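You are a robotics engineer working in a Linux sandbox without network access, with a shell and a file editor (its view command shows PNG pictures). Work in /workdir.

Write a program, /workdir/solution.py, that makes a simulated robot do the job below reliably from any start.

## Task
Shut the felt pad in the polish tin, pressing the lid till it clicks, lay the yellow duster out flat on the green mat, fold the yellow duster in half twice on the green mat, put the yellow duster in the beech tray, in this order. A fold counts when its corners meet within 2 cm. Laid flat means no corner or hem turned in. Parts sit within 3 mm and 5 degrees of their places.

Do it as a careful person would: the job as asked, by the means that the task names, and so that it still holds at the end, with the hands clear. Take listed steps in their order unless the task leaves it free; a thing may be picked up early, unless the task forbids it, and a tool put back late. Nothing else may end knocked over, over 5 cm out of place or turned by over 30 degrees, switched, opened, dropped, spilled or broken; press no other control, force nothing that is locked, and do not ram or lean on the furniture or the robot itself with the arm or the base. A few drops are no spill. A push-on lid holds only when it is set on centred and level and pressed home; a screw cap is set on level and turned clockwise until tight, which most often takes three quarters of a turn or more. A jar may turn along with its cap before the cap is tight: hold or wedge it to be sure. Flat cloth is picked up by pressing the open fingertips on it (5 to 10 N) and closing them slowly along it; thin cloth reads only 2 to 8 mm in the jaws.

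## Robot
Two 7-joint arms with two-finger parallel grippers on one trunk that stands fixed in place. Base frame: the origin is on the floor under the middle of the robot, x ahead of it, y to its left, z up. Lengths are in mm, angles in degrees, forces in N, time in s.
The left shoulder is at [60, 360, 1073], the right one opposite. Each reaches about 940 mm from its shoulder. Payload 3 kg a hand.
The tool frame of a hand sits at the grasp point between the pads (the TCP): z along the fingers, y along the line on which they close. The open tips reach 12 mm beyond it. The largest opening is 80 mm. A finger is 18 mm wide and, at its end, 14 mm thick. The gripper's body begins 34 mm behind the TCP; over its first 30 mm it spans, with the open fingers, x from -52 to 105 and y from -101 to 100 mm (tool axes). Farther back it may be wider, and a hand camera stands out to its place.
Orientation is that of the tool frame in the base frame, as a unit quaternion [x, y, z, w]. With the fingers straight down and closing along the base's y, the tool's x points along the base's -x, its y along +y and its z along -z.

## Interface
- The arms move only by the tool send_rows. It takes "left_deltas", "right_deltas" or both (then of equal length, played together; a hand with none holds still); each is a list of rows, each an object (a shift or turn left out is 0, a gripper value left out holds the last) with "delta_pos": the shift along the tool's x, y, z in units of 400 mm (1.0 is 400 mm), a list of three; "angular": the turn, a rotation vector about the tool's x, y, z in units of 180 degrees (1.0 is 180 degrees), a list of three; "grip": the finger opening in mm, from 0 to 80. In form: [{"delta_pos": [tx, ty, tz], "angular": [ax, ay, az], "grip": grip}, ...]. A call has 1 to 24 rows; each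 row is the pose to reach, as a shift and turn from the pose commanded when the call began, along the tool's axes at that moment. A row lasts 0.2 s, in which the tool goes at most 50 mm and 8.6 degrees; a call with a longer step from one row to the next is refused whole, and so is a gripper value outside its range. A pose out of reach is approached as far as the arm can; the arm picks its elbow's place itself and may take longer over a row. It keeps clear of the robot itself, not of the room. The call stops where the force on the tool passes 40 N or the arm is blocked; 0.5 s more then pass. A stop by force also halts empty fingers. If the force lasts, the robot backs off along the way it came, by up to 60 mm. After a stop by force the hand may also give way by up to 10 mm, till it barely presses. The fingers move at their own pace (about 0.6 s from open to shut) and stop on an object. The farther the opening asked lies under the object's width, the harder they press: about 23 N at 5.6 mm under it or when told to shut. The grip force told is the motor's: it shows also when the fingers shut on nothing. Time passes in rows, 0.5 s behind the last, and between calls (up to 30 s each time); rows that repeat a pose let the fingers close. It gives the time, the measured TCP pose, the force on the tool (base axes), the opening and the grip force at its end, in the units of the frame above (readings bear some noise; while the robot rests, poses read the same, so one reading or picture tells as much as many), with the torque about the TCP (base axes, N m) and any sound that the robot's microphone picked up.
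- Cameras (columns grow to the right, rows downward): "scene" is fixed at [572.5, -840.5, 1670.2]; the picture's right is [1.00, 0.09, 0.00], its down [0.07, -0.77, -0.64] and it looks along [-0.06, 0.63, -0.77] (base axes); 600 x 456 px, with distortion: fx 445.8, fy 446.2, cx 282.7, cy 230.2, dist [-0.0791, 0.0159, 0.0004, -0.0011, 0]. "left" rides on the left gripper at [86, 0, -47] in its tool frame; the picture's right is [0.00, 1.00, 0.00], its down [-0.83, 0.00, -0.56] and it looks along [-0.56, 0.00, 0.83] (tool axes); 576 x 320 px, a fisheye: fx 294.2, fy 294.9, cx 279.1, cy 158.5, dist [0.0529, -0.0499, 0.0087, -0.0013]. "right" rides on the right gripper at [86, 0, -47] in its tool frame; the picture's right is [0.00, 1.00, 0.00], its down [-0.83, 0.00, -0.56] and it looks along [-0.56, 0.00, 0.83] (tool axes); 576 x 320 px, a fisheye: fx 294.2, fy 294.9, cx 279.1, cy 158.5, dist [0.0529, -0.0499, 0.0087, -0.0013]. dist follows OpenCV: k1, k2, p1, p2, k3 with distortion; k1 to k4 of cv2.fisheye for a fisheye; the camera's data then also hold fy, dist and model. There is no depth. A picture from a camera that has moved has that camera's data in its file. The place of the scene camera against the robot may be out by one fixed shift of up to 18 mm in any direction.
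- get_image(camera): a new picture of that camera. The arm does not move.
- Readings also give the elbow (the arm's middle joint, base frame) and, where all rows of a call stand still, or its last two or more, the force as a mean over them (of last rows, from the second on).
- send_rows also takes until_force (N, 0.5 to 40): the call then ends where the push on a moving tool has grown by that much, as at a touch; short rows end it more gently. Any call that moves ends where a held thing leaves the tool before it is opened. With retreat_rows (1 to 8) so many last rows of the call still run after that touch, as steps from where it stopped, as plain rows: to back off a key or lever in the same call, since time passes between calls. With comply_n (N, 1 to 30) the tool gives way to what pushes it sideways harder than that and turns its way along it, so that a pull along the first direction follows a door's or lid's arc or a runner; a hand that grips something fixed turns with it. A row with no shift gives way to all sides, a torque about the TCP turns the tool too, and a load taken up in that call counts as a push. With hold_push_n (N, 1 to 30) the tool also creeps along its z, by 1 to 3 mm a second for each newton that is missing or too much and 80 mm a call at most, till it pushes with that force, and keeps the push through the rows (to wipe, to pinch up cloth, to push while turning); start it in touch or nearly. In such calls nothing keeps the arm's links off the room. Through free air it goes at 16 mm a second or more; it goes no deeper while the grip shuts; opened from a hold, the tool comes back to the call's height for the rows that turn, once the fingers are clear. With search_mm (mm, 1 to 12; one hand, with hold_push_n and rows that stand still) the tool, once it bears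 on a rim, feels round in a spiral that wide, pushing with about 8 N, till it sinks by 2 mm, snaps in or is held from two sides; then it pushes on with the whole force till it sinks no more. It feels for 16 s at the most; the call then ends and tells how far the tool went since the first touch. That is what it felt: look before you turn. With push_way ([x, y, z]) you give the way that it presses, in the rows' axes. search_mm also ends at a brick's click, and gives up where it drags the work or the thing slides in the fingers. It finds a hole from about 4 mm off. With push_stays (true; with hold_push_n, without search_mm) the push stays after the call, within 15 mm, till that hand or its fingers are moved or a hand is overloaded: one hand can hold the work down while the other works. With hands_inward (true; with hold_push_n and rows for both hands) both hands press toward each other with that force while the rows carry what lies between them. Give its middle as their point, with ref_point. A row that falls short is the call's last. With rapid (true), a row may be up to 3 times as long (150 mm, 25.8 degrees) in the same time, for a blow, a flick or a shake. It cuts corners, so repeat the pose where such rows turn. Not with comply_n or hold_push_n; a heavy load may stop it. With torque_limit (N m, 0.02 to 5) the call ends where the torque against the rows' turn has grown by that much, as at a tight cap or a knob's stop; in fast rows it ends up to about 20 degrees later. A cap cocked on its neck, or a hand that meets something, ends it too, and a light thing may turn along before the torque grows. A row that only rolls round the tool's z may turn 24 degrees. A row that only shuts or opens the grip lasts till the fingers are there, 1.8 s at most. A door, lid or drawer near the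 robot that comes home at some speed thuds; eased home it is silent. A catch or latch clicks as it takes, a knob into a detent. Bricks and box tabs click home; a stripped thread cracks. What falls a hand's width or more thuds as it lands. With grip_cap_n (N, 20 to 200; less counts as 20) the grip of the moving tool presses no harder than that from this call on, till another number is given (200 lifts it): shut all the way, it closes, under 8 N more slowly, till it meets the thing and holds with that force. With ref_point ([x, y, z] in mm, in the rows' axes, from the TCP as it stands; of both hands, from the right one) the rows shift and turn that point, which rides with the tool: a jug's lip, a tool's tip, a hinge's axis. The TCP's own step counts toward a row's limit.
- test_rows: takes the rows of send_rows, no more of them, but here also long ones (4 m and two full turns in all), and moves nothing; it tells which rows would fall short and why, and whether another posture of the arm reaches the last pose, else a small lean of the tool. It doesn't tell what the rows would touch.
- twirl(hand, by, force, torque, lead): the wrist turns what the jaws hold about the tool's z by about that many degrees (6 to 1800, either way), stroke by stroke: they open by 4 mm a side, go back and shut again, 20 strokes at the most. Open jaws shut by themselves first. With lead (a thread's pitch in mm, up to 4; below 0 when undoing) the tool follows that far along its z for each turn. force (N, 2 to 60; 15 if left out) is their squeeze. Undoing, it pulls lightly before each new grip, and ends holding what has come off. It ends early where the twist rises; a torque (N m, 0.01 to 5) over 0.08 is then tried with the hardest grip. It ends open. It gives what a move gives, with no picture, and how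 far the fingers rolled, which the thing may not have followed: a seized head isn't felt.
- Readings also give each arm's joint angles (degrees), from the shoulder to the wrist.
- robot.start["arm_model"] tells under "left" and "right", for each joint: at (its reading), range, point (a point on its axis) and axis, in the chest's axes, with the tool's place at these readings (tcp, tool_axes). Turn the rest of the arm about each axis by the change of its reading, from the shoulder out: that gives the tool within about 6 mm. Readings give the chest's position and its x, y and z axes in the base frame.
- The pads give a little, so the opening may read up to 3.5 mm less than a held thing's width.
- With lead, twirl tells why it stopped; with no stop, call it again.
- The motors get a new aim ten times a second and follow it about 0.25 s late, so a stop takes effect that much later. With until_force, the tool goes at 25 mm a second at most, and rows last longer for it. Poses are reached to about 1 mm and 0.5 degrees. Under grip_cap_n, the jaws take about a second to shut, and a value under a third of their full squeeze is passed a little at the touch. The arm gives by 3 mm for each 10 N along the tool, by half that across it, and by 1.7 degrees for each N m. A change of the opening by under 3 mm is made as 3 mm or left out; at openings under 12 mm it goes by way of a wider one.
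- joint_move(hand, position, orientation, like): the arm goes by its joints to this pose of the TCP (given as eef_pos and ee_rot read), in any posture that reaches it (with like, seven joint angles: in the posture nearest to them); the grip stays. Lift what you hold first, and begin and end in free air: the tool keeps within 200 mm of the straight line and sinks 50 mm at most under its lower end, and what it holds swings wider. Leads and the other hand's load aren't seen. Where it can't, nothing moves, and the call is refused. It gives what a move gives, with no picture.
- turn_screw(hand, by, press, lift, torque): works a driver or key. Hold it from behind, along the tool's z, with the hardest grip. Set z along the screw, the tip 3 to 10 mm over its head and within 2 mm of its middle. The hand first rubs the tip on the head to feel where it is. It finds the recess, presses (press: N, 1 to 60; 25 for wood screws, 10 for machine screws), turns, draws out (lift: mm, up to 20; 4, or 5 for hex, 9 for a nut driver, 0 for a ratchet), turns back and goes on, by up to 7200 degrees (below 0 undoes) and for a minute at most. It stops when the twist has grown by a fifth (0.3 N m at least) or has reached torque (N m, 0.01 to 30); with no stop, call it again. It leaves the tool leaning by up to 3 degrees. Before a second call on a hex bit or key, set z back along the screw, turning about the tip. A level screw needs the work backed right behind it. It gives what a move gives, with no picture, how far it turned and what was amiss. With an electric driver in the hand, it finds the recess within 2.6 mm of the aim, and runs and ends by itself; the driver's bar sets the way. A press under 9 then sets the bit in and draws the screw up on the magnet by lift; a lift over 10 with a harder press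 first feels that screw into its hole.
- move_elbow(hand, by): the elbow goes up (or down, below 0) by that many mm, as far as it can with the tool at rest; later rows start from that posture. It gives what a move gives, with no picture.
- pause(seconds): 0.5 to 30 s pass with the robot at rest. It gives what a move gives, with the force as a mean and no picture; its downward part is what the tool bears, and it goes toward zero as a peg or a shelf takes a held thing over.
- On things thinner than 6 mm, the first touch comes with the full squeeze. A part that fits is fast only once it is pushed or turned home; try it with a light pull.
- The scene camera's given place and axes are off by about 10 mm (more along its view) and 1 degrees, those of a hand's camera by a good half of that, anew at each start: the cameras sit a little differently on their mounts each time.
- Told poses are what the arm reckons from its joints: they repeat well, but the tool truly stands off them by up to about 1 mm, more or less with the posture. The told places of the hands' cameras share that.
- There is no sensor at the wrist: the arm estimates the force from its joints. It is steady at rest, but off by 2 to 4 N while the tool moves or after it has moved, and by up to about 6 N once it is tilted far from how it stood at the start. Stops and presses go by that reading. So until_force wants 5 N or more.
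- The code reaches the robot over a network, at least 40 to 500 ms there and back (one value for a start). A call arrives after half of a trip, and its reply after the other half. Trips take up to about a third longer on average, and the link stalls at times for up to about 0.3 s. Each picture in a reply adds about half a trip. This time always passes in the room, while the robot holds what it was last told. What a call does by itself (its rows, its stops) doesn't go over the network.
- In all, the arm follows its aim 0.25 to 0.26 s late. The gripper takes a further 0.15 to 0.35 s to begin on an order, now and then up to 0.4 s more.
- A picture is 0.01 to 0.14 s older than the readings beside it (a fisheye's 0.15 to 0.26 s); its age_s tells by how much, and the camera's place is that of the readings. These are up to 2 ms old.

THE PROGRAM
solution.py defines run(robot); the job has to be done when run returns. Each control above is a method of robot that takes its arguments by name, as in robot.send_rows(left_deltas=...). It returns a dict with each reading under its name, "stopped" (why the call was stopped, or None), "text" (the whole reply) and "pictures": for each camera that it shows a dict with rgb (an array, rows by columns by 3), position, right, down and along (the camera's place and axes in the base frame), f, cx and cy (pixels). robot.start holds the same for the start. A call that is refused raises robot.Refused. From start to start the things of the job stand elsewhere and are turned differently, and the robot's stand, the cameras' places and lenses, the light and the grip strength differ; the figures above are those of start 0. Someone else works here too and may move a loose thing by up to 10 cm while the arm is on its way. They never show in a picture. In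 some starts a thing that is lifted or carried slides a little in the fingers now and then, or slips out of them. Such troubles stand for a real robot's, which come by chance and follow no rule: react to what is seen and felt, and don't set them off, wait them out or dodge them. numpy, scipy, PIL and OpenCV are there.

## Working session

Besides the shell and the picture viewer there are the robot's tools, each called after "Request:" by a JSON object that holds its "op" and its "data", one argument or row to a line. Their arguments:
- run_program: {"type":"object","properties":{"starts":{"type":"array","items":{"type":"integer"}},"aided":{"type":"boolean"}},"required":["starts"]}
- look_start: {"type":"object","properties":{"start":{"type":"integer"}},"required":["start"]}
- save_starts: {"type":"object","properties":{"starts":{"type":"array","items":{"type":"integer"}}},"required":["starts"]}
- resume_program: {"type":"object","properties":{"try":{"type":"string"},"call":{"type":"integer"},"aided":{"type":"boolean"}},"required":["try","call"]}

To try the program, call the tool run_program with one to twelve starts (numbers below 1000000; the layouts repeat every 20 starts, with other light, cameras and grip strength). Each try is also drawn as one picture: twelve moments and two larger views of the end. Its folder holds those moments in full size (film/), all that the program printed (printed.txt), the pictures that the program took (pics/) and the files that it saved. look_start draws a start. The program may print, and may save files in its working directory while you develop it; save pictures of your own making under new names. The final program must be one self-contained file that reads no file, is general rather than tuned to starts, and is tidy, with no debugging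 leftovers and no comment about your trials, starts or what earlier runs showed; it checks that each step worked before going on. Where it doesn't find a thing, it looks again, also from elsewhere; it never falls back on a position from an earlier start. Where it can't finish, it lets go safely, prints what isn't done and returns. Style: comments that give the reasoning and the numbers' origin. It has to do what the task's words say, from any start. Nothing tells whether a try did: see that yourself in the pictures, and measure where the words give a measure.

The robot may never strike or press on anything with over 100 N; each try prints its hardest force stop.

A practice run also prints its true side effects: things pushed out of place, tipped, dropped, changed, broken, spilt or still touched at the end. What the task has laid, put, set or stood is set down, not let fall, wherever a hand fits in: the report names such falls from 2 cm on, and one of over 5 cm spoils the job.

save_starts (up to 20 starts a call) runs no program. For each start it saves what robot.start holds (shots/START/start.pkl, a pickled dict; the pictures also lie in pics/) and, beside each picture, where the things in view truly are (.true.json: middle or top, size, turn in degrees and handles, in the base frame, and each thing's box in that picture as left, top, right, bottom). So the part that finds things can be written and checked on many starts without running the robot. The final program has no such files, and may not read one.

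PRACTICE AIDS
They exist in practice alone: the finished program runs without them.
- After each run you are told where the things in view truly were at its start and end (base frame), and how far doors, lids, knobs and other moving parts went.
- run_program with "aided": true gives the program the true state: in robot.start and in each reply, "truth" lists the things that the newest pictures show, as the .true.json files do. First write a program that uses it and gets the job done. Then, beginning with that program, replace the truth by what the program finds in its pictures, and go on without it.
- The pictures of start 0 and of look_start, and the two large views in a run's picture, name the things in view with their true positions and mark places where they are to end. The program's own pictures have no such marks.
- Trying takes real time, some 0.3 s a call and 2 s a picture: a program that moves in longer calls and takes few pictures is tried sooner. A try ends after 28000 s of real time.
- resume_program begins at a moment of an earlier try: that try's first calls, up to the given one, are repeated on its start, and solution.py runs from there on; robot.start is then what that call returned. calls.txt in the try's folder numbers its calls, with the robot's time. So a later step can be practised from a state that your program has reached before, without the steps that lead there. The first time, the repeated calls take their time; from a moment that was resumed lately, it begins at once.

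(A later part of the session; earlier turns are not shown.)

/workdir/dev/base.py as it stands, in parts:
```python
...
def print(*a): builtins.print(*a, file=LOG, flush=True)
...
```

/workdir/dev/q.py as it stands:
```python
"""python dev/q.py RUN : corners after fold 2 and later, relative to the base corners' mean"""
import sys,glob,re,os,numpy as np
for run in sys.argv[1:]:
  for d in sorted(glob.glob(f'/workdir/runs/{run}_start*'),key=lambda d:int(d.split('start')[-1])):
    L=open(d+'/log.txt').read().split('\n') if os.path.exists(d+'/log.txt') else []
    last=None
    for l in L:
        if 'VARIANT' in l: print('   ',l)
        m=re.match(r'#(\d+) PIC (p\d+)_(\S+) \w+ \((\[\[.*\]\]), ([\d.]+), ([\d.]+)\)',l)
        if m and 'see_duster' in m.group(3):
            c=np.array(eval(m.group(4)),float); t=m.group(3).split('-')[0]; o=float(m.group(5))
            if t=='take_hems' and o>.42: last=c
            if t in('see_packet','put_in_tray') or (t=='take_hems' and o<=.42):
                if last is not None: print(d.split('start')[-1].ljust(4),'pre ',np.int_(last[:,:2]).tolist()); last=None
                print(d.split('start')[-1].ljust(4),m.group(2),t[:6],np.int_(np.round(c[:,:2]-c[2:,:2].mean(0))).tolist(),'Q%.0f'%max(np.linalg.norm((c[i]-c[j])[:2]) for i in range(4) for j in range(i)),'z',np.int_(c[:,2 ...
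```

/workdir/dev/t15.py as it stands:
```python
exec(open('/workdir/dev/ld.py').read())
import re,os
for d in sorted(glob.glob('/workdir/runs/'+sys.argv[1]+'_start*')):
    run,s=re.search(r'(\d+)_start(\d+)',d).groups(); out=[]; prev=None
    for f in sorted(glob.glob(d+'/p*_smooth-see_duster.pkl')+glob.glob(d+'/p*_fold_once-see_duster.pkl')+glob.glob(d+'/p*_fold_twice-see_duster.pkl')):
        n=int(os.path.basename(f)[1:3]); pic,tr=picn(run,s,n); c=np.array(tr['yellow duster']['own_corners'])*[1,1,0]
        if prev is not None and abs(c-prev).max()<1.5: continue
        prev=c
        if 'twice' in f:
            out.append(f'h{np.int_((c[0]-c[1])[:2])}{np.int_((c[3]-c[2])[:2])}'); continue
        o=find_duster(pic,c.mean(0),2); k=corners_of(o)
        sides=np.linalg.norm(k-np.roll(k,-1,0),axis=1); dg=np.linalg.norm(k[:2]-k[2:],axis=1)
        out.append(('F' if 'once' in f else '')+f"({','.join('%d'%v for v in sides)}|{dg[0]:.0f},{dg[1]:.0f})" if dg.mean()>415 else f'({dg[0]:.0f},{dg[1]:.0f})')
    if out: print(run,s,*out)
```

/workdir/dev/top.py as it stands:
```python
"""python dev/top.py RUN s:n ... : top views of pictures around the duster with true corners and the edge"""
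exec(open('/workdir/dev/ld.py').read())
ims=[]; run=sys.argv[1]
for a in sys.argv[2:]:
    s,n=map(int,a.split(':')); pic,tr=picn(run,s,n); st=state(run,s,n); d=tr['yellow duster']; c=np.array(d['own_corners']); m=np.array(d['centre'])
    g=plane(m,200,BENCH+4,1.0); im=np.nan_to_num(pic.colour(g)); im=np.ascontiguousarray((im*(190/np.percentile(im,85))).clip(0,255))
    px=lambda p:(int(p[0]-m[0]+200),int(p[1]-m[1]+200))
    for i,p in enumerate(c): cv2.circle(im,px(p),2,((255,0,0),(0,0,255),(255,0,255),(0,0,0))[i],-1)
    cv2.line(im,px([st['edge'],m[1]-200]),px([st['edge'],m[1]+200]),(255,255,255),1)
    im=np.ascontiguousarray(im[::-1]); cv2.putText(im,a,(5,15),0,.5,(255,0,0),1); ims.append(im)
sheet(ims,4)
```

Request:
{"op": "run_program", "data": {
  "starts": [120,121,122,124,125,128,129,130,133,135,136,138],
  "aided": true
}}

```text
start 120: the program ran to its end; ended at 488 s after 278 calls; force stops 0; side effects: none; picture: runs/041_start120/film.png
truly, at the start (base frame, mm): polish tin middle [829.0, -362.0, 760.0], turned -110.0 degrees; felt pad middle [712.0, -320.0, 749.0], turned -162.0 degrees; red tin lid middle [707.0, -505.0, 748.0], turned 169.0 degrees; yellow duster middle [519.0, 265.0, 761.0], its own corners [[399.0, 204.0, 761.0], [348.0, 266.0, 761.0], [642.0, 328.0, 749.0], [691.0, 262.0, 761.0]], 37% lying open; green mat top [538.0, -50.0, 740.0], turned -90.0 degrees; beech tray top [441.0, -396.0, 746.0], turned -89.0 degrees; polished walnut board middle [527.0, 191.0, 750.0], turned -87.0 degrees; raised ash panel middle [633.0, 435.0, 808.0], turned -90.0 degrees; raised ash panel middle [563.0, 435.0, 808.0], turned -90.0 degrees; beech tray middle [441.0, -396.0, 753.0], turned -89.0 degrees
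truly, at the end (base frame, mm): polish tin middle [832.0, -362.0, 760.0], turned -109.0 degrees; red tin lid middle [832.0, -362.0, 778.0], turned 174.0 degrees; yellow duster middle [437.0, -414.0, 751.0], its own corners [[514.0, -482.0, 750.0], [515.0, -482.0, 749.0], [518.0, -482.0, 747.0], [455.0, -426.0, 747.0]], 26% lying open; green mat top [538.0, -50.0, 740.0], turned -90.0 degrees; beech tray top [441.0, -396.0, 746.0], turned -89.0 degrees; raised ash panel middle [563.0, 435.0, 808.0], turned -90.0 degrees; raised ash panel middle [633.0, 435.0, 808.0], turned -90.0 degrees; oak end rail middle [418.0, 410.0, 750.0], turned -91.0 degrees; polished walnut board middle [527.0, 191.0, 750.0], turned -87.0 degrees; oak double grooved rail middle [418.0, 480.0, 750.0], turned -88.0 degrees; oak end rail middle [418.0, 550.0, 750.0], turned -85.0 degrees; beech tray middle [441.0, -396.0, 753.0], turned -89.0 degrees
Done.

start 121: the program ran to its end; ended at 535 s after 298 calls; force stops 0; side effects: none; picture: runs/041_start121/film.png
truly, at the start (base frame, mm): polish tin middle [684.0, -245.0, 760.0], turned 18.0 degrees; felt pad middle [670.0, -433.0, 749.0], turned -178.0 degrees; red tin lid middle [686.0, -353.0, 748.0], turned 117.0 degrees; yellow duster middle [523.0, 222.0, 765.0], its own corners [[390.0, 195.0, 761.0], [358.0, 269.0, 761.0], [658.0, 252.0, 774.0], [687.0, 171.0, 761.0]], 37% lying open; green mat top [488.0, 0.0, 740.0], turned -90.0 degrees; beech tray top [422.0, -323.0, 746.0], turned -76.0 degrees; polished walnut board middle [523.0, 222.0, 750.0], turned -103.0 degrees; beech tray middle [422.0, -323.0, 753.0], turned -76.0 degrees; raised ash panel middle [513.0, 485.0, 808.0], turned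 -90.0 degrees
truly, at the end (base frame, mm): polish tin middle [684.0, -244.0, 760.0], turned 18.0 degrees; red tin lid middle [684.0, -244.0, 778.0], turned 118.0 degrees; yellow duster middle [426.0, -352.0, 753.0], its own corners [[514.0, -403.0, 750.0], [513.0, -408.0, 749.0], [511.0, -410.0, 748.0], [505.0, -404.0, 747.0]], 26% lying open; green mat top [488.0, 0.0, 740.0], turned -90.0 degrees; beech tray top [422.0, -325.0, 746.0], turned -77.0 degrees; raised ash panel middle [513.0, 485.0, 808.0], turned -90.0 degrees; raised ash panel middle [583.0, 485.0, 808.0], turned -90.0 degrees; polished walnut board middle [520.0, 247.0, 750.0], turned -97.0 degrees; oak end rail middle [368.0, 460.0, 750.0], turned -91.0 degrees; oak double grooved rail middle [368.0, 530.0, 750.0], turned -88.0 degrees; beech tray middle [422.0, -325.0, 753.0], turned -77.0 degrees; oak end rail middle [368.0, 600.0, 750.0], turned -85.0 degrees
Done.

start 122: the program ran to its end; ended at 494 s after 308 calls; force stops 0; side effects: none; picture: runs/041_start122/film.png
truly, at the start (base frame, mm): polish tin middle [648.0, -237.0, 760.0], turned -177.0 degrees; felt pad middle [789.0, -361.0, 749.0], turned 129.0 degrees; red tin lid middle [789.0, -214.0, 748.0], turned 75.0 degrees; yellow duster middle [517.0, 312.0, 758.0], its own corners [[400.0, 253.0, 743.0], [348.0, 319.0, 741.0], [640.0, 371.0, 746.0], [684.0, 299.0, 744.0]], 36% lying open; green mat top [538.0, 0.0, 740.0], turned -90.0 degrees; beech tray top [462.0, -288.0, 746.0], turned -80.0 degrees; polished walnut board middle [607.0, 222.0, 750.0], turned -108.0 degrees; beech tray middle [462.0, -288.0, 753.0], turned -80.0 degrees; raised ash panel middle [633.0, 485.0, 808.0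], turned -90.0 degrees; raised ash panel middle [563.0, 485.0, 808.0], turned -90.0 degrees
truly, at the end (base frame, mm): polish tin middle [650.0, -237.0, 760.0], turned -177.0 degrees; red tin lid middle [649.0, -237.0, 778.0], turned 75.0 degrees; yellow duster middle [468.0, -315.0, 752.0], its own corners [[550.0, -376.0, 751.0], [549.0, -381.0, 749.0], [544.0, -384.0, 749.0], [543.0, -377.0, 747.0]], 26% lying open; green mat top [538.0, 0.0, 740.0], turned -90.0 degrees; beech tray top [460.0, -290.0, 746.0], turned -81.0 degrees; raised ash panel middle [563.0, 485.0, 808.0], turned -90.0 degrees; raised ash panel middle [633.0, 485.0, 808.0], turned -90.0 degrees; oak end rail middle [418.0, 460.0, 750.0], turned -91.0 degrees; polished walnut board middle [608.0, 254.0, 750.0], turned -100.0 degrees; oak double grooved rail middle [418.0, 530.0, 750.0], turned -88.0 degrees; beech tray middle [460.0, -290.0, 753.0], turned -81.0 degrees; oak end rail middle [418.0, 600.0, 750.0], turned -85.0 degrees
Done.

start 124: the program ran to its end; ended at 497 s after 318 calls; force stops 0; side effects: none; picture: runs/041_start124/film.png
truly, at the start (base frame, mm): polish tin middle [816.0, -486.0, 760.0], turned -64.0 degrees; felt pad middle [892.0, -272.0, 749.0], turned 143.0 degrees; red tin lid middle [689.0, -586.0, 748.0], turned 69.0 degrees; yellow duster middle [569.0, 218.0, 755.0], its own corners [[449.0, 163.0, 741.0], [400.0, 226.0, 741.0], [692.0, 273.0, 743.0], [737.0, 203.0, 753.0]], 38% lying open; green mat top [588.0, -100.0, 740.0], turned -90.0 degrees; beech tray top [566.0, -325.0, 746.0], turned -69.0 degrees; polished walnut board middle [705.0, 117.0, 750.0], turned -109.0 degrees; oak end rail middle [468.0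, 360.0, 750.0], turned -91.0 degrees; raised ash panel middle [613.0, 385.0, 808.0], turned -90.0 degrees; raised ash panel middle [683.0, 385.0, 808.0], turned -90.0 degrees; oak double grooved rail middle [468.0, 430.0, 750.0], turned -88.0 degrees
truly, at the end (base frame, mm): polish tin middle [818.0, -487.0, 760.0], turned -64.0 degrees; red tin lid middle [818.0, -487.0, 778.0], turned 68.0 degrees; yellow duster middle [573.0, -354.0, 752.0], its own corners [[665.0, -396.0, 752.0], [664.0, -401.0, 750.0], [668.0, -402.0, 749.0], [665.0, -399.0, 747.0]], 27% lying open; green mat top [588.0, -100.0, 740.0], turned -90.0 degrees; beech tray top [566.0, -325.0, 746.0], turned -69.0 degrees; raised ash panel middle [613.0, 385.0, 808.0], turned -90.0 degrees; oak end rail middle [468.0, 360.0, 750.0], turned -91.0 degrees; oak double grooved rail middle [468.0, 430.0, 750.0], turned -88.0 degrees; raised ash panel middle [683.0, 385.0, 808.0], turned -90.0 degrees; oak end rail middle [468.0, 500.0, 750.0], turned -85.0 degrees; beech tray middle [566.0, -325.0, 753.0], turned -69.0 degrees; polished walnut board middle [708.0, 154.0, 750.0], turned -100.0 degrees
Trying again: the pad is not in the jaws.
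Done.

start 125: the program ran to its end; ended at 280 s after 176 calls; force stops 1, the hardest at 40 N; side effects: none; picture: runs/041_start125/film.png
truly, at the start (base frame, mm): polish tin middle [670.0, -219.0, 760.0], turned 33.0 degrees; felt pad middle [609.0, -334.0, 749.0], turned -135.0 degrees; red tin lid middle [762.0, -253.0, 748.0], turned 176.0 degrees; yellow duster middle [522.0, 335.0, 763.0], its own corners [[397.0, 284.0, 761.0], [358.0, 348.0, 741.0], [649.0, 390.0, 774.0], [693.0, 316.0, 761.0]], 37% lying open; green mat top [538.0, 50.0, 740.0], turned -90.0 degrees; beech tray top [443.0, -268.0, 746.0], turned -88.0 degrees; beech tray middle [443.0, -268.0, 753.0], turned -88.0 degrees; polished walnut board middle [588.0, 302.0, 750.0], turned -75.0 degrees; raised ash panel middle [563.0, 535.0, 808.0], turned -90.0 degrees; raised ash panel middle [633.0, 535.0, 808.0], turned -90.0 degrees
truly, at the end (base frame, mm): polish tin middle [671.0, -218.0, 760.0], turned 33.0 degrees; red tin lid middle [671.0, -218.0, 778.0], turned 179.0 degrees; yellow duster middle [549.0, 7.0, 742.0], its own corners [[402.0, 154.0, 741.0], [681.0, 165.0, 741.0], [683.0, -144.0, 741.0], [402.0, -148.0, 741.0]], 94% lying open; green mat top [538.0, 50.0, 740.0], turned -90.0 degrees; beech tray top [442.0, -267.0, 746.0], turned -89.0 degrees; polished walnut board middle [587.0, 313.0, 750.0], turned -78.0 degrees; beech tray middle [442.0, -267.0, 753.0], turned -89.0 degrees; raised ash panel middle [633.0, 535.0, 808.0], turned -90.0 degrees; raised ash panel middle [563.0, 535.0, 808.0], turned -90.0 degrees
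Stopped: a move was stopped (stopped in row 1 (right hand): the force on the tool passed its limit at 40 N (the readings are from after the stop); the commanded pose is now the measured one). Not done: lay the duster flat, fold it once, fold it again, put it in the tray, put back what was moved aside.

start 128: the program ran to its end; ended at 509 s after 303 calls; force stops 0; side effects: none; picture: runs/041_start128/film.png
truly, at the start (base frame, mm): polish tin middle [658.0, -255.0, 760.0], turned 92.0 degrees; felt pad middle [835.0, -171.0, 749.0], turned -136.0 degrees; red tin lid middle [684.0, -372.0, 748.0], turned 119.0 degrees; yellow duster middle [527.0, 341.0, 765.0], its own corners [[409.0, 275.0, 761.0], [357.0, 336.0, 760.0], [647.0, 410.0, 774.0], [700.0, 341.0, 761.0]], 37% lying open; green mat top [538.0, 50.0, 740.0], turned -90.0 degrees; beech tray top [474.0, -224.0, 746.0], turned -101.0 degrees; polished walnut board middle [559.0, 340.0, 750.0], turned -97.0 degrees; beech tray middle [474.0, -224.0, 753.0], turned -101.0 degrees; raised ash panel middle [563.0, 535.0, 808.0], turned -90.0 degrees; raised ash panel middle [633.0, 535.0, 808.0], turned -90.0 degrees; oak end rail middle [418.0, 510.0, 750.0], turned -91.0 degrees; oak double grooved rail middle [418.0, 580.0, 750.0], turned -88.0 degrees
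truly, at the end (base frame, mm): polish tin middle [660.0, -254.0, 760.0], turned 89.0 degrees; red tin lid middle [660.0, -254.0, 778.0], turned 116.0 degrees; yellow duster middle [467.0, -251.0, 753.0], its own corners [[524.0, -337.0, 751.0], [518.0, -341.0, 750.0], [516.0, -343.0, 749.0], [511.0, -337.0, 747.0]], 25% lying open; green mat top [538.0, 50.0, 740.0], turned -90.0 degrees; beech tray top [474.0, -224.0, 746.0], turned -102.0 degrees; polished walnut board middle [559.0, 340.0, 750.0], turned -97.0 degrees; raised ash panel middle [563.0, 535.0, 808.0], turned -90.0 degrees; oak end rail middle [418.0, 510.0, 750.0], turned -91.0 degrees; raised ash panel middle [633.0, 535.0, 808.0], turned -90.0 degrees; beech tray middle [474.0, -224.0, 753.0], turned -102.0 degrees; oak double grooved rail middle [418.0, 580.0, 750.0], turned -88.0 degrees; oak end rail middle [418.0, 650.0, 750.0], turned -85.0 degrees
Done.

start 129: the program ran to its end; ended at 491 s after 315 calls; force stops 0; side effects: none; picture: runs/041_start129/film.png
truly, at the start (base frame, mm): polish tin middle [825.0, -203.0, 760.0], turned 124.0 degrees; felt pad middle [878.0, -327.0, 749.0], turned 42.0 degrees; red tin lid middle [808.0, -504.0, 748.0], turned -78.0 degrees; yellow duster middle [567.0, 180.0, 759.0], its own corners [[451.0, 122.0, 741.0], [397.0, 184.0, 741.0], [690.0, 242.0, 772.0], [739.0, 171.0, 761.0]], 37% lying open; green mat top [588.0, -100.0, 740.0], turned -90.0 degrees; beech tray top [521.0, -360.0, 746.0], turned -72.0 degrees; polished walnut board middle [701.0, 149.0, 750.0], turned -95.0 degrees; raised ash panel middle [613.0, 385.0, 808.0], turned -90.0 degrees; oak end rail middle [468.0, 360.0, 750.0], turned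 -91.0 degrees; raised ash panel middle [683.0, 385.0, 808.0], turned -90.0 degrees; oak double grooved rail middle [468.0, 430.0, 750.0], turned -88.0 degrees; oak end rail middle [468.0, 500.0, 750.0], turned -85.0 degrees
truly, at the end (base frame, mm): polish tin middle [827.0, -203.0, 760.0], turned 127.0 degrees; red tin lid middle [827.0, -203.0, 778.0], turned -66.0 degrees; yellow duster middle [526.0, -391.0, 751.0], its own corners [[612.0, -441.0, 752.0], [613.0, -447.0, 750.0], [619.0, -445.0, 749.0], [614.0, -443.0, 747.0]], 28% lying open; green mat top [588.0, -100.0, 740.0], turned -90.0 degrees; beech tray top [520.0, -362.0, 746.0], turned -73.0 degrees; raised ash panel middle [613.0, 385.0, 808.0], turned -90.0 degrees; oak end rail middle [468.0, 360.0, 750.0], turned -91.0 degrees; oak double grooved rail middle [468.0, 430.0, 750.0], turned -88.0 degrees; raised ash panel middle [683.0, 385.0, 808.0], turned -90.0 degrees; oak end rail middle [468.0, 500.0, 750.0], turned -85.0 degrees; beech tray middle [520.0, -362.0, 753.0], turned -73.0 degrees; polished walnut board middle [701.0, 149.0, 750.0], turned -95.0 degrees
Done.

start 130: the program ran to its end; ended at 497 s after 325 calls; force stops 0; side effects: none; picture: runs/041_start130/film.png
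truly, at the start (base frame, mm): polish tin middle [582.0, -373.0, 760.0], turned -51.0 degrees; felt pad middle [704.0, -296.0, 749.0], turned -123.0 degrees; red tin lid middle [755.0, -384.0, 748.0], turned 90.0 degrees; yellow duster middle [467.0, 292.0, 764.0], its own corners [[344.0, 233.0, 761.0], [297.0, 298.0, 759.0], [591.0, 354.0, 770.0], [639.0, 281.0, 761.0]], 37% lying open; green mat top [488.0, 0.0, 740.0], turned -90.0 degrees; beech tray top [407.0, -306.0, 746.0], turned -89.0 degrees; beech tray middle [407.0, -306.0, 753.0], turned -89.0 degrees; polished walnut board middle [490.0, 244.0, 750.0], turned -93.0 degrees; raised ash panel middle [513.0, 485.0, 808.0], turned -90.0 degrees; raised ash panel middle [583.0, 485.0, 808.0], turned -90.0 degrees
truly, at the end (base frame, mm): polish tin middle [586.0, -377.0, 760.0], turned -54.0 degrees; red tin lid middle [586.0, -377.0, 778.0], turned 72.0 degrees; yellow duster middle [403.0, -332.0, 755.0], its own corners [[472.0, -397.0, 750.0], [473.0, -398.0, 747.0], [478.0, -390.0, 747.0], [466.0, -367.0, 752.0]], 24% lying open; green mat top [488.0, 0.0, 740.0], turned -90.0 degrees; beech tray top [407.0, -306.0, 746.0], turned -90.0 degrees; raised ash panel middle [513.0, 485.0, 808.0], turned -90.0 degrees; raised ash panel middle [583.0, 485.0, 808.0], turned -90.0 degrees; polished walnut board middle [490.0, 244.0, 750.0], turned -93.0 degrees; oak end rail middle [368.0, 460.0, 750.0], turned -91.0 degrees; oak double grooved rail middle [368.0, 530.0, 750.0], turned -88.0 degrees; beech tray middle [407.0, -306.0, 753.0], turned -90.0 degrees; oak end rail middle [368.0, 600.0, 750.0], turned -85.0 degrees
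Trying again: a move was stopped (stopped in row 5 (right hand): the held thing left the tool; the commanded pose is now the measured one).
Done.

start 133: the program ran to its end; ended at 553 s after 317 calls; force stops 0; side effects: none; picture: runs/041_start133/film.png
truly, at the start (base frame, mm): polish tin middle [580.0, -451.0, 760.0], turned 165.0 degrees; felt pad middle [788.0, -269.0, 749.0], turned -94.0 degrees; red tin lid middle [877.0, -367.0, 748.0], turned -45.0 degrees; yellow duster middle [579.0, 232.0, 765.0], its own corners [[457.0, 172.0, 761.0], [407.0, 235.0, 761.0], [701.0, 296.0, 774.0], [750.0, 225.0, 758.0]], 37% lying open; green mat top [588.0, -50.0, 740.0], turned -90.0 degrees; beech tray top [590.0, -268.0, 746.0], turned -90.0 degrees; polished walnut board middle [553.0, 268.0, 750.0], turned -90.0 degrees; beech tray middle [590.0, -268.0, 753.0], turned -90.0 degrees; oak end rail middle [468.0, 410.0, 750.0], turned -91.0 degrees; raised ash panel middle [613.0, 435.0, 808.0], turned -90.0 degrees
truly, at the end (base frame, mm): polish tin middle [580.0, -451.0, 760.0], turned 165.0 degrees; red tin lid middle [580.0, -451.0, 778.0], turned -43.0 degrees; yellow duster middle [586.0, -291.0, 752.0], its own corners [[655.0, -363.0, 756.0], [653.0, -368.0, 751.0], [658.0, -370.0, 749.0], [655.0, -365.0, 747.0]], 26% lying open; green mat top [588.0, -50.0, 740.0], turned -90.0 degrees; beech tray top [589.0, -268.0, 746.0], turned -90.0 degrees; raised ash panel middle [613.0, 435.0, 808.0], turned -90.0 degrees; oak end rail middle [468.0, 410.0, 750.0], turned -91.0 degrees; polished walnut board middle [553.0, 268.0, 750.0], turned -90.0 degrees; oak double grooved rail middle [468.0, 480.0, 750.0],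 turned -88.0 degrees; raised ash panel middle [683.0, 435.0, 808.0], turned -90.0 degrees; oak end rail middle [468.0, 550.0, 750.0], turned -85.0 degrees; beech tray middle [589.0, -268.0, 753.0], turned -90.0 degrees
Done.

start 135: the program ran to its end; ended at 583 s after 313 calls; force stops 0; side effects: none; picture: runs/041_start135/film.png
truly, at the start (base frame, mm): polish tin middle [742.0, -420.0, 760.0], turned 54.0 degrees; felt pad middle [679.0, -532.0, 749.0], turned -67.0 degrees; red tin lid middle [745.0, -297.0, 748.0], turned -9.0 degrees; yellow duster middle [474.0, 195.0, 761.0], its own corners [[357.0, 127.0, 761.0], [303.0, 185.0, 761.0], [591.0, 265.0, 748.0], [645.0, 203.0, 760.0]], 37% lying open; green mat top [488.0, -100.0, 740.0], turned -90.0 degrees; beech tray top [456.0, -313.0, 746.0], turned -101.0 degrees; polished walnut board middle [459.0, 125.0, 750.0], turned -84.0 degrees; beech tray middle [456.0, -313.0, 753.0], turned -101.0 degrees; raised ash panel middle [513.0, 385.0, 808.0], turned -90.0 degrees; raised ash panel middle [583.0, 385.0, 808.0], turned -90.0 degrees; oak end rail middle [368.0, 360.0, 750.0], turned -91.0 degrees
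truly, at the end (base frame, mm): polish tin middle [744.0, -418.0, 760.0], turned 56.0 degrees; red tin lid middle [744.0, -418.0, 778.0], turned 0.0 degrees; yellow duster middle [450.0, -332.0, 751.0], its own corners [[505.0, -417.0, 752.0], [504.0, -422.0, 750.0], [506.0, -421.0, 749.0], [504.0, -417.0, 747.0]], 27% lying open; green mat top [488.0, -100.0, 740.0], turned -90.0 degrees; beech tray top [455.0, -316.0, 746.0], turned -101.0 degrees; raised ash panel middle [513.0, 385.0, 808.0], turned -90.0 degrees; raised ash panel middle [583.0, 385.0, 808.0], turned -90.0 degrees; oak end rail middle [368.0, 360.0, 750.0], turned -91.0 degrees; polished walnut board middle [462.0, 140.0, 750.0], turned -87.0 degrees; oak double grooved rail middle [368.0, 430.0, 750.0], turned -88.0 degrees; oak end rail middle [368.0, 500.0, 750.0], turned -85.0 degrees; beech tray middle [455.0, -316.0, 753.0], turned -101.0 degrees
Done.

start 136: the program ran to its end; ended at 522 s after 334 calls; force stops 0; side effects: none; picture: runs/041_start136/film.png
truly, at the start (base frame, mm): polish tin middle [648.0, -215.0, 760.0], turned -13.0 degrees; felt pad middle [780.0, -264.0, 749.0], turned -86.0 degrees; red tin lid middle [673.0, -340.0, 748.0], turned -44.0 degrees; yellow duster middle [518.0, 285.0, 759.0], its own corners [[402.0, 223.0, 741.0], [348.0, 291.0, 741.0], [641.0, 346.0, 773.0], [689.0, 275.0, 761.0]], 37% lying open; green mat top [538.0, 0.0, 740.0], turned -90.0 degrees; beech tray top [455.0, -246.0, 746.0], turned -99.0 degrees; beech tray middle [455.0, -246.0, 753.0], turned -99.0 degrees; polished walnut board middle [659.0, 307.0, 750.0], turned -94.0 degrees; raised ash panel middle [563.0, 485.0, 808.0], turned -90.0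 degrees; raised ash panel middle [633.0, 485.0, 808.0], turned -90.0 degrees; oak end rail middle [418.0, 460.0, 750.0], turned -91.0 degrees
truly, at the end (base frame, mm): polish tin middle [650.0, -215.0, 760.0], turned -12.0 degrees; red tin lid middle [650.0, -215.0, 778.0], turned -40.0 degrees; yellow duster middle [448.0, -274.0, 752.0], its own corners [[506.0, -356.0, 752.0], [503.0, -362.0, 750.0], [507.0, -363.0, 749.0], [502.0, -357.0, 747.0]], 27% lying open; green mat top [538.0, 0.0, 740.0], turned -90.0 degrees; beech tray top [455.0, -247.0, 746.0], turned -99.0 degrees; raised ash panel middle [563.0, 485.0, 808.0], turned -90.0 degrees; raised ash panel middle [633.0, 485.0, 808.0], turned -90.0 degrees; oak end rail middle [418.0, 460.0, 750.0], turned -91.0 degrees; polished walnut board middle [659.0, 307.0, 750.0], turned -94.0 degrees; oak double grooved rail middle [418.0, 530.0, 750.0], turned -88.0 degrees; beech tray middle [455.0, -247.0, 753.0], turned -99.0 degrees; oak end rail middle [418.0, 600.0, 750.0], turned -85.0 degrees
Trying again: a move was stopped (stopped in row 5 (right hand): the held thing left the tool; the commanded pose is now the measured one).
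Done.

start 138: the program ran to its end; ended at 561 s after 303 calls; force stops 0; side effects: none; picture: runs/041_start138/film.png
truly, at the start (base frame, mm): polish tin middle [766.0, -279.0, 760.0], turned -110.0 degrees; felt pad middle [866.0, -290.0, 749.0], turned 103.0 degrees; red tin lid middle [770.0, -467.0, 748.0], turned -6.0 degrees; yellow duster middle [572.0, 242.0, 764.0], its own corners [[452.0, 181.0, 761.0], [408.0, 244.0, 743.0], [694.0, 308.0, 773.0], [744.0, 237.0, 761.0]], 37% lying open; green mat top [588.0, -50.0, 740.0], turned -90.0 degrees; beech tray top [537.0, -312.0, 746.0], turned -89.0 degrees; beech tray middle [537.0, -312.0, 753.0], turned -89.0 degrees; polished walnut board middle [618.0, 251.0, 750.0], turned -80.0 degrees; raised ash panel middle [613.0, 435.0, 808.0], turned -90.0 degrees; raised ash panel middle [683.0, 435.0, 808.0], turned -90.0 degrees
truly, at the end (base frame, mm): polish tin middle [768.0, -279.0, 760.0], turned -110.0 degrees; red tin lid middle [768.0, -279.0, 778.0], turned -12.0 degrees; yellow duster middle [542.0, -340.0, 751.0], its own corners [[607.0, -409.0, 763.0], [609.0, -416.0, 752.0], [615.0, -419.0, 748.0], [617.0, -410.0, 747.0]], 28% lying open; green mat top [588.0, -50.0, 740.0], turned -90.0 degrees; beech tray top [538.0, -313.0, 746.0], turned -89.0 degrees; raised ash panel middle [613.0, 435.0, 808.0], turned -90.0 degrees; oak end rail middle [468.0, 410.0, 750.0], turned -91.0 degrees; oak double grooved rail middle [468.0, 480.0, 750.0], turned -88.0 degrees; raised ash panel middle [683.0, 435.0, 808.0], turned -90.0 degrees; polished walnut board middle [618.0, 251.0, 750.0], turned -80.0 degrees; oak end rail middle [468.0, 550.0, 750.0], turned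 -85.0 degrees; beech tray middle [538.0, -313.0, 753.0], turned -89.0 degrees
Done.
```

```bash
cd /workdir; python dev/rep.py 041 | cut -c1-260; grep -B7 -A3 "passed its limit" runs/041_start125/log.txt | cut -c1-230; python dev/t15.py 041; python dev/t16.py 041 | cut -c1-14,30-200; for s in 120 130 138; do tail -32 runs/041_start$s/log.txt | grep "PIC\|hook n=14\|put_in_tray" | cut -c1-170; done
```

```text
120  p31flat[279,405,422,0.95] p32flat[294,418,437,1.0] p33flat[307,439,433,1.0] p34flat[307,439,433,1.0] p35h[6,5] p36h[5,5] p37h[5,5] hook[2.7, 2.6] p40Q6 p42Q6 p43Q6 hook[4.4] p44Q84 
      Done.
121  p33flat[259,401,401,0.88] p34flat[298,424,437,1.0] p35flat[307,438,434,1.0] p36flat[307,438,434,1.0] p37h[4,5] p38h[4,5] p39h[4,5] hook[2.8, 2.8] p42Q6 p44Q6 p45Q7 hook[6.5] p46Q10 
      Done.
122  p33flat[250,395,407,0.87] p34flat[297,421,436,0.98] p35flat[307,439,432,1.0] p36flat[307,439,432,1.0] p37h[6,6] p38h[6,5] p39h[6,6] hook[2.7, 2.7] p42Q8 p44Q8 p45Q8 hook[7.8] p46Q9 
      Done.
124  p35flat[246,391,405,0.86] p36flat[300,421,436,0.98] p37flat[307,438,435,1.0] p38flat[307,438,435,1.0] p39h[7,5] p40h[7,5] p41h[6,4] hook[2.8, 2.5] p44Q7 p46Q6 p47Q6 hook[7.5] p48Q7 
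      Trying again: the pad is not in the jaws. | Done.
125   
      Stopped: a move was stopped (stopped in row 1 (right hand): the force on the tool passed its limit at 40 N (the readings are from after the stop); the commanded pose is now the measured one). [lay the duster flat]
128  p33flat[242,387,412,0.9] p34flat[296,419,436,1.0] p35flat[306,438,431,1.0] p36flat[306,438,431,1.0] p37h[6,5] p38h[6,5] p39h[5,5] hook[2.8, 2.8] p42Q5 p44Q5 p45Q7 hook[8.4] p46Q11 
      Done.
129  p33flat[250,394,401,0.87] p34flat[299,424,435,1.0] p35flat[306,441,433,1.0] p36flat[306,441,433,1.0] p37h[6,8] p38h[6,7] p39h[6,7] p40h[5,7] hook[2.7, 2.3] p43Q8 p45Q8 p46Q8 hook[7.4] p47Q8 
      Done.
130  p36flat[245,386,410,0.87] p37flat[297,419,437,0.99] p38flat[307,439,434,1.0] p39flat[307,439,434,1.0] p40h[4,6] p41h[4,6] p42h[4,7] hook[2.9, 2.5] p45Q10 p47Q10 p48Q9 hook[11.5] p49Q32 
      Trying again: a move was stopped (stopped in row 5 (right hand): the held thing left the tool; the commanded pose is now the measured one). | Done.
133  p34flat[243,385,394,0.83] p35flat[297,417,436,0.98] p36flat[307,439,431,1.0] p37flat[307,439,431,1.0] p38h[6,6] p39h[7,5] p40h[6,5] p41h[7,5] hook[2.7, 2.3] p44Q7 p46Q9 p47Q7 hook[7.4] p48Q8 
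      Done.
135  p34flat[280,406,424,0.94] p35flat[295,414,436,0.98] p36flat[305,435,433,1.0] p37flat[305,435,433,1.0] p38h[2,3] p39h[2,4] p40h[3,4] hook[2.8, 2.6] p43Q7 p45Q7 p46Q8 hook[5.2] p47Q6 
      Done.
136  p35flat[260,403,396,0.87] p36flat[297,418,436,0.98] p37flat[303,438,429,1.0] p38flat[307,436,436,1.0] p39flat[307,436,436,1.0] p40h[3,5] p41h[4,5] p42h[3,5] p43h[4,5] hook[2.8, 2.4] p46Q8 p48Q7 p49Q8 hook[5.9] p50Q9 
      Trying again: a move was stopped (stopped in row 5 (right hand): the held thing left the tool; the commanded pose is now the measured one). | Done.
138  p33flat[250,390,418,0.91] p34flat[295,419,436,1.0] p35flat[307,439,433,1.0] p36flat[307,439,433,1.0] p37h[9,8] p38h[9,8] p39h[8,8] hook[4.3, 2.4] p42Q14 p44Q13 p45Q12 hook[6.0] p46Q12 
      Done.
#152 t=236.8 pinch/land n=11  l [404.5, 162.7, 784.8] F[1, 0, 1] o37.8 r [396.2, -76.0, 785.9] F[2, 0, 0] o38.1   
#153 t=237.8 pinch/land n=1  l [403.6, 164.1, 786.2] F[0, -1, 1] o37.8 r [396.7, -76.5, 785.7] F[1, 0, 0] o38.1   
#154 t=239.3 pinch/land n=4  l [403.1, 164.0, 756.3] F[0, 1, 1] o37.8 r [396.1, -75.6, 756.5] F[0, -1, 1] o38.1   
#155 t=245.8 pinch/press n=4 {'hold_push_n': 7} l [403.2, 163.4, 755.2] F[-2, 0, 6] o2.4 r [397.8, -75.3, 755.4] F[0, -1, 7] o2.4   
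#156 t=246.9 lay_flat/pinch n=2  l [403.2, 163.7, 755.3] F[-1, 0, 3] o2.4 r [397.7, -75.5, 755.7] F[0, 0, 4] o2.4   
#157 t=250.6 lay_flat n=14  l [652.3, 133.3, 783.4] F[-2, -1, 1] o2.4 r [651.8, -108.3, 784.1] F[0, 1, -1] o2.1   
#158 t=252.4 lay_flat n=4  l [643.4, 134.2, 755.0] F[0, 0, 1] o2.4 r [645.6, -106.0, 762.4] F[0, -3, 16] o2.1   
#159 t=253.6 lay_flat n=1  l [643.6, 134.3, 755.3] F[0, 0, 1] o2.4 r [643.2, -106.2, 754.5] F[-1, 0, 3] o2.1 stopped in row 1 (right hand): the force on the tool passed its limit at 40 N (the readings are from after the stop); the
#160 t=254.6 let_go n=1  l [643.5, 134.2, 755.3] F[0, 0, 1] o2.4 r [643.1, -106.2, 754.5] F[0, 0, 3] o2.1   
#161 t=256.0 let_go n=1 {'grip_cap_n': 40} l [643.5, 134.2, 755.5] F[0, 0, 1] o39.6 r [643.1, -106.1, 754.2] F[-1, 0, 3] o40.2   
#162 t=257.6 let_go/rise n=4  l [643.0, 134.6, 880.2] F[0, 0, 0] o39.6   
041 120 (420,402) (304,306,300,291|435,415) (306,310,303,306|430,437) h[-4  4][-1  5]
041 121 (397,401) (304,309,301,294|434,421) (306,310,304,304|432,435) h[-4  1][-4  3]
041 122 (404,391) (295,307,303,298|434,418) (304,309,304,306|430,436) h[-5  3][-2  6]
041 124 (403,390) (300,306,298,297|433,417) (306,307,304,307|432,435) h[-5  5][0 5]
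041 128 (408,382) (300,306,300,294|434,415) (304,307,301,306|428,435) h[-4  4][-1  5]
041 129 (398,391) (301,309,298,297|433,420) (307,310,304,304|431,437) h[-4  4][-3  7]
041 130 (408,384) (300,307,300,295|434,417) (307,307,303,306|431,435) h[-4  2][-3  5]
041 133 (393,383) (295,306,301,298|435,415) (306,307,303,306|429,436) h[-3  5][0 6]
041 135 (420,403) (300,304,301,292|436,412) (306,309,304,304|433,433) h[-2  1][-2  2]
041 136 (393,401) (300,306,298,292|433,414) (304,307,301,303|425,435) (306,307,304,304|433,432) h[-3  0][-5  2]
041 138 (416,386) (300,307,301,291|434,415) (303,307,306,304|429,435) h[-7  5][1 8]
041 120  ['2.7 base moved: lift [-5.  4.] end [-4.  5.] | held-L [-2.  8.  6.] | top-Lend [23. 10.] | Lend-base [-25.  -8.] | err [ 2. -4.] pre skew 2
041 121  ['2.83 base moved: lift [-4.  0.] end [-2.  1.] | held-L [-2. 10.  7.] | top-Lend [28. 12.] | Lend-base [-28. -10.] | err [2. 0.] pre skew -2
041 122  ['2.72 base moved: lift [-5. -0.] end [-4.  0.] | held-L [-1. 10.  8.] | top-Lend [25. 12.] | Lend-base [-27.  -8.] | err [2. 3.] pre skew 0
041 124  ['2.8 base moved: lift [-6.  4.] end [-5.  4.] | held-L [-1.  8.  5.] | top-Lend [26. 10.] | Lend-base [-30. -10.] | err [ 2. -4.] pre skew 0
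041 128  ['2.80 base moved: lift [-2.  2.] end [-2.  3.] | held-L [-1. 12.  6.] | top-Lend [29. 12.] | Lend-base [-29.  -9.] | err [2. 0.] pre skew -4
041 129  ['2.7 base moved: lift [-4.  5.] end [1. 5.] | held-L [-1.  6.  7.] | top-Lend [30. 10.] | Lend-base [-27.  -9.] | err [ 2. -4.] pre skew 3
041 130  ['2.90 base moved: lift [-4.  4.] end [-2.  4.] | held-L [-1.  8.  6.] | top-Lend [26.  9.] | Lend-base [-26.  -9.] | err [ 2. -5.] pre skew 4
041 133  ['2.7 base moved: lift [-6.  6.] end [-6.  6.] | held-L [-1. 10.  5.] | top-Lend [24. 11.] | Lend-base [-29. -11.] | err [ 1. -5.] pre skew 0
041 135  ['2.81 base moved: lift [-4.  2.] end [0. 2.] | held-L [-1. 10.  8.] | top-Lend [29. 12.] | Lend-base [-31.  -9.] | err [-2.  0.] pre skew 1
041 136  ['2.8 base moved: lift [-6.  4.] end [-3.  4.] | held-L [-1.  7.  8.] | top-Lend [28. 11.] | Lend-base [-27. -10.] | err [ 4. -2.] pre skew 4
041 138  ['4.30 base moved: lift [-5.  6.] end [-1.  6.] | held-L [-1.  3.  2.] | top-Lend [26.  5.] | Lend-base [-25.  -9.] | err [  2. -10.] pre skew 8
#249 PIC p42_turn_duster-see_duster left ([[356, -101, 747], [352, -103, 745], [354, -107, 743], [357, -103, 741]], 0.27, 762.0)
#261 PIC p43_take_hems-see_duster left ([[284, -98, 745], [280, -99, 743], [283, -104, 740], [286, -100, 739]], 0.26, 762.0)
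#269 t=462.1 take_hems/hook n=14 {'grip_cap_n': 40} r [304.9, -27.0, 763.5] F[2, 1, 1] o4.4 q[-11, 40, 58, 146, -103, 46, 43]   
#271 t=471.0 put_in_tray n=24  r [416.1, -125.3, 949.8] F[0, 0, 0] o4.3   
#272 t=473.6 put_in_tray n=9  r [440.4, -302.7, 950.1] F[1, 0, 0] o4.3   
#273 t=479.1 put_in_tray n=24  r [440.3, -460.1, 770.6] F[-2, 2, 2] o4.3   
#274 t=481.5 put_in_tray n=8  r [441.1, -480.4, 829.3] F[0, -1, -1] o34.3   
#278 PIC p44_see_packet-see_duster right ([[514, -482, 750], [515, -482, 749], [518, -482, 747], [455, -426, 747]], 0.26, 770.0)
#295 PIC p48_take_hems-see_duster left ([[233, -96, 746], [229, -98, 743], [232, -105, 740], [235, -97, 738]], 0.27, 767.0)
#303 t=455.0 take_hems/hook n=14 {'grip_cap_n': 40} r [254.1, -28.3, 763.4] F[2, -2, 2] o11.5 q[-5, 37, 57, 150, -101, 45, 51]   
#305 t=463.6 put_in_tray n=24  r [376.7, -123.0, 949.4] F[1, 3, 0] o10.8   
#306 t=465.4 put_in_tray n=6  r [406.2, -236.0, 949.9] F[0, -1, 1] o10.8   
#307 t=470.6 put_in_tray n=23  r [406.4, -393.3, 770.2] F[2, 3, 0] o10.8   
#308 t=472.8 put_in_tray n=8  r [405.9, -413.8, 829.5] F[1, 1, -1] o33.8   
#312 PIC p49_see_packet-see_duster right ([[472, -423, 751], [473, -425, 747], [478, -416, 747], [466, -394, 752]], 0.25, 774.0)
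#315 PIC p50_slide_tray-see_tray right ([[472, -423, 751], [473, -425, 747], [478, -416, 747], [466, -394, 752]], 0.25, 774.0)
#325 PIC p51_slide_tray-see_tray right ([[472, -397, 750], [473, -398, 747], [478, -390, 747], [466, -367, 752]], 0.24, 774.0)
#272 PIC p45_take_hems-see_duster left ([[335, -94, 758], [327, -97, 746], [331, -105, 740], [336, -102, 739]], 0.27, 762.0)
#280 t=512.4 take_hems/hook n=14 {'grip_cap_n': 40} r [356.3, -27.9, 764.0] F[4, 0, 4] o6.0 q[-14, 43, 56, 141, -103, 45, 36]   
#282 t=521.5 put_in_tray n=24  r [488.9, -120.1, 949.6] F[-1, 1, 1] o5.8   
#283 t=523.8 put_in_tray n=7  r [539.2, -251.9, 949.8] F[2, 0, 1] o5.8   
#284 t=529.3 put_in_tray n=23  r [539.7, -408.9, 771.5] F[1, 2, 2] o5.8   
#285 t=531.8 put_in_tray n=8  r [538.7, -428.3, 828.7] F[3, -1, 0] o33.8   
#289 PIC p46_see_packet-see_duster right ([[606, -443, 763], [608, -449, 752], [614, -452, 748], [616, -444, 747]], 0.28, 768.0)
#292 PIC p47_slide_tray-see_tray right ([[606, -443, 763], [608, -449, 752], [614, -452, 748], [616, -444, 747]], 0.28, 768.0)
#303 PIC p48_slide_tray-see_tray right ([[607, -409, 763], [609, -416, 752], [615, -419, 748], [617, -410, 747]], 0.28, 768.0)
```

```bash
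cd /workdir; python dev/q.py 037 038 041 | grep -v "pre \|VARIANT" | awk '{k=$1; if(k!=p&&p!=""){print a; print b; print ""}; a=b; b=$0; p=k} END{print a; print b}' | grep -v '^$' | cut -c1-110; python - <<'E'
import glob
from PIL import Image
print(sorted(glob.glob('/workdir/runs/041_start120/film/*')))
E
```

```text
0    p37 see_pa [[-18, 2], [-2, 2], [-2, 8], [2, -8]] Q22 z [7, 7, 1, 1] top 27.0
0    p40 see_pa [[2, 17], [2, 3], [8, 1], [-8, -1]] Q20 z [13, 12, 7, 7] top 38.0
1    p39 see_pa [[-4, 3], [-2, 6], [4, 5], [-4, -5]] Q12 z [6, 4, 2, 1] top 29.0
1    p42 see_pa [[10, 2], [8, 0], [4, -4], [-4, 4]] Q14 z [22, 21, 9, 7] top 37.0
2    p41 see_pa [[-6, 0], [-2, 2], [0, 6], [0, -6]] Q11 z [7, 4, 2, 1] top 24.0
2    p44 see_pa [[6, 12], [5, 7], [5, -2], [-5, 2]] Q15 z [13, 12, 12, 8] top 27.0
3    p44 see_pa [[-131, -29], [-65, 3], [-1, 8], [1, -8]] Q135 z [19, 13, 1, 1] top 37.0
3    p47 see_pa [[-27, 244], [2, 65], [7, -4], [-7, 4]] Q250 z [29, 13, 7, 7] top 44.0
8    p40 see_pa [[-6, -2], [-6, -2], [4, 2], [-4, -2]] Q11 z [7, 4, 2, 1] top 21.0
8    p43 see_pa [[5, 10], [3, 10], [2, -4], [-2, 4]] Q14 z [14, 12, 8, 7] top 29.0
9    p41 see_pa [[0, 1], [2, 2], [2, 3], [-2, -3]] Q7 z [5, 4, 3, 1] top 27.0
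9    p44 see_pa [[6, 2], [2, -2], [3, -2], [-3, 2]] Q9 z [9, 9, 7, 7] top 39.0
12   p39 see_pa [[3, 0], [5, 0], [2, 6], [-2, -6]] Q12 z [5, 3, 2, 1] top 39.0
12   p42 see_pa [[6, 0], [2, -2], [2, -2], [-2, 2]] Q8 z [20, 20, 7, 7] top 39.0
13   p40 see_pa [[2, 3], [6, 6], [2, 2], [-2, -2]] Q11 z [7, 6, 4, 1] top 33.0
13   p43 see_pa [[5, -3], [3, -8], [2, -3], [-2, 3]] Q12 z [12, 11, 9, 7] top 32.0
16   p39 see_pa [[-2, 0], [1, 2], [2, 2], [-2, -2]] Q5 z [6, 4, 2, 1] top 23.0
16   p42 see_pa [[3, 2], [1, 0], [3, 0], [-3, 0]] Q6 z [21, 22, 20, 7] top 35.0
17   p44 see_pa [[4, 0], [8, 1], [2, 5], [-2, -5]] Q12 z [6, 4, 2, 1] top 29.0
17   p47 see_pa [[13, -86], [13, -85], [11, -51], [-11, 51]] Q139 z [14, 10, 7, 7] top 42.0
18   p39 see_pa [[-2, 4], [4, 4], [0, 4], [0, -4]] Q9 z [7, 5, 2, 1] top 25.0
18   p42 see_pa [[10, 4], [4, -2], [2, -2], [-2, 2]] Q13 z [10, 10, 8, 7] top 33.0
0    p48 take_h [[8, -8], [2, -10], [-2, -4], [2, 4]] Q14 z [7, 4, -1, -4] top 25.0
0    p54 see_pa [[16, 12], [16, 4], [4, -3], [-4, 3]] Q22 z [18, 15, 9, 7] top 39.0
1    p52 take_h [[8, -11], [-2, -12], [-2, -6], [2, 6]] Q18 z [6, 6, -5, -3] top 27.0
1    p58 see_pa [[16, 2], [17, -1], [9, -3], [-9, 3]] Q26 z [12, 11, 8, 8] top 36.0
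2    p50 take_h [[4, -6], [2, -8], [-2, -4], [2, 4]] Q12 z [5, 3, -3, -3] top 24.0
2    p56 see_pa [[14, 6], [12, 1], [6, -4], [-6, 4]] Q20 z [23, 18, 11, 7] top 42.0
3    p46 see_pa [[-10, 2], [-4, 5], [2, 4], [-2, -4]] Q12 z [8, 5, 2, 1] top 21.0
3    p49 take_h [[10, -3], [4, -6], [-2, -4], [2, 4]] Q12 z [7, 5, -2, -4] top 21.0
9    p49 take_h [[0, -8], [-2, -12], [-4, -3], [4, 3]] Q16 z [6, 4, 2, 1] top 25.0
9    p55 see_pa [[8, -2], [9, -4], [1, -4], [-1, 4]] Q12 z [11, 9, 9, 7] top 38.0
10   p49 take_h [[13, -5], [3, -7], [-1, -3], [1, 3]] Q14 z [6, 4, -4, -4] top 21.0
10   p55 see_pa [[10, 12], [11, 4], [6, -2], [-6, 2]] Q19 z [22, 21, 12, 7] top 42.0
13   p50 take_h [[3, -7], [-1, -10], [-3, -3], [3, 3]] Q14 z [7, 4, -1, -1] top 27.0
13   p56 see_pa [[10, 2], [8, -1], [0, -3], [0, 3]] Q10 z [13, 11, 8, 7] top 39.0
16   p50 take_h [[6, -4], [2, -6], [-2, -4], [2, 4]] Q10 z [7, 5, -1, -2] top 23.0
16   p56 see_pa [[4, 2], [4, -2], [2, -4], [-2, 4]] Q8 z [12, 10, 8, 7] top 45.0
18   p52 take_h [[6, -4], [-2, -5], [-2, -3], [2, 3]] Q9 z [7, 4, -2, -3] top 28.0
18   p58 see_pa [[10, 6], [10, 0], [4, -2], [-4, 2]] Q15 z [17, 18, 19, 7] top 39.0
120  p43 take_h [[0, 4], [-4, 3], [-2, -2], [2, 2]] Q6 z [5, 3, 0, -1] top 22.0
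120  p44 see_pa [[28, -28], [28, -28], [32, -28], [-32, 28]] Q84 z [10, 9, 7, 7] top 30.0
121  p45 take_h [[0, -1], [-4, -3], [-2, -2], [2, 2]] Q7 z [6, 2, -2, -3] top 26.0
121  p46 see_pa [[6, 2], [5, -2], [3, -4], [-3, 4]] Q10 z [10, 9, 8, 7] top 39.0
122  p45 take_h [[-1, -2], [-4, -4], [-2, -2], [2, 2]] Q8 z [6, 2, -3, -3] top 26.0
122  p46 see_pa [[6, 4], [5, -2], [0, -4], [0, 4]] Q9 z [11, 9, 9, 7] top 30.0
124  p47 take_h [[0, 4], [-4, 4], [-1, -2], [1, 2]] Q6 z [4, 1, -3, -4] top 21.0
124  p48 see_pa [[1, 6], [-2, 0], [1, -2], [-1, 2]] Q7 z [12, 10, 9, 7] top 29.0
128  p45 take_h [[1, -2], [-4, -2], [-2, -2], [2, 2]] Q7 z [4, 2, -4, -4] top 26.0
128  p46 see_pa [[8, 5], [4, 0], [2, -2], [-2, 2]] Q11 z [11, 10, 9, 7] top 37.0
129  p46 take_h [[0, 4], [-4, 2], [-2, -4], [2, 4]] Q8 z [5, 1, -4, -4] top 21.0
129  p47 see_pa [[-2, 4], [-4, -1], [2, -2], [-2, 2]] Q8 z [12, 10, 9, 7] top 26.0
130  p48 take_h [[0, 5], [-4, 3], [-2, -4], [2, 4]] Q9 z [6, 3, 0, -2] top 27.0
130  p49 see_pa [[0, -18], [1, -20], [6, -11], [-6, 11]] Q32 z [11, 7, 7, 12] top 34.0
133  p47 take_h [[1, 6], [-2, 4], [-1, -2], [1, 2]] Q7 z [4, 1, -4, -4] top 21.0
133  p48 see_pa [[-2, 4], [-3, 0], [2, -3], [-2, 3]] Q8 z [17, 11, 9, 7] top 29.0
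135  p46 take_h [[6, 2], [0, 0], [-1, -2], [1, 2]] Q8 z [6, 3, 1, -1] top 21.0
135  p47 see_pa [[0, 2], [0, -2], [2, -2], [-2, 2]] Q6 z [12, 10, 9, 7] top 31.0
136  p49 take_h [[-2, 4], [-6, 2], [0, -3], [0, 3]] Q8 z [4, 0, -2, -4] top 27.0
136  p50 see_pa [[0, 4], [-2, -2], [4, -2], [-4, 2]] Q9 z [12, 10, 9, 7] top 29.0
138  p45 take_h [[2, 10], [-6, 6], [-2, -2], [2, 2]] Q12 z [18, 6, 0, -1] top 22.0
138  p46 see_pa [[-9, 5], [-7, -1], [-1, -4], [1, 4]] Q12 z [23, 12, 8, 7] top 28.0
['/workdir/runs/041_start120/film/00_0s.png', '/workdir/runs/041_start120/film/01_26s.png', '/workdir/runs/041_start120/film/02_53s.png', '/workdir/runs/041_start120/film/03_74s.png', '/workdir/runs/041_start120/film/04_97s.png', '/workdir/runs/041_start120/film/05_124s.png', '/workdir/runs/041_start120/film/06_160s.png', '/workdir/runs/041_start120/film/07_205s.png', '/workdir/runs/041_start120/film/08_259s.png', '/workdir/runs/041_start120/film/09_325s.png', '/workdir/runs/041_start120/film/10_406s.png', '/workdir/runs/041_start120/film/11_488s.png']
```

```bash
cd /workdir; python dev/top.py 041 120:44 130:49 121:46 122:46 128:46 138:46 120:43 130:48
```

```text
(no output)
```

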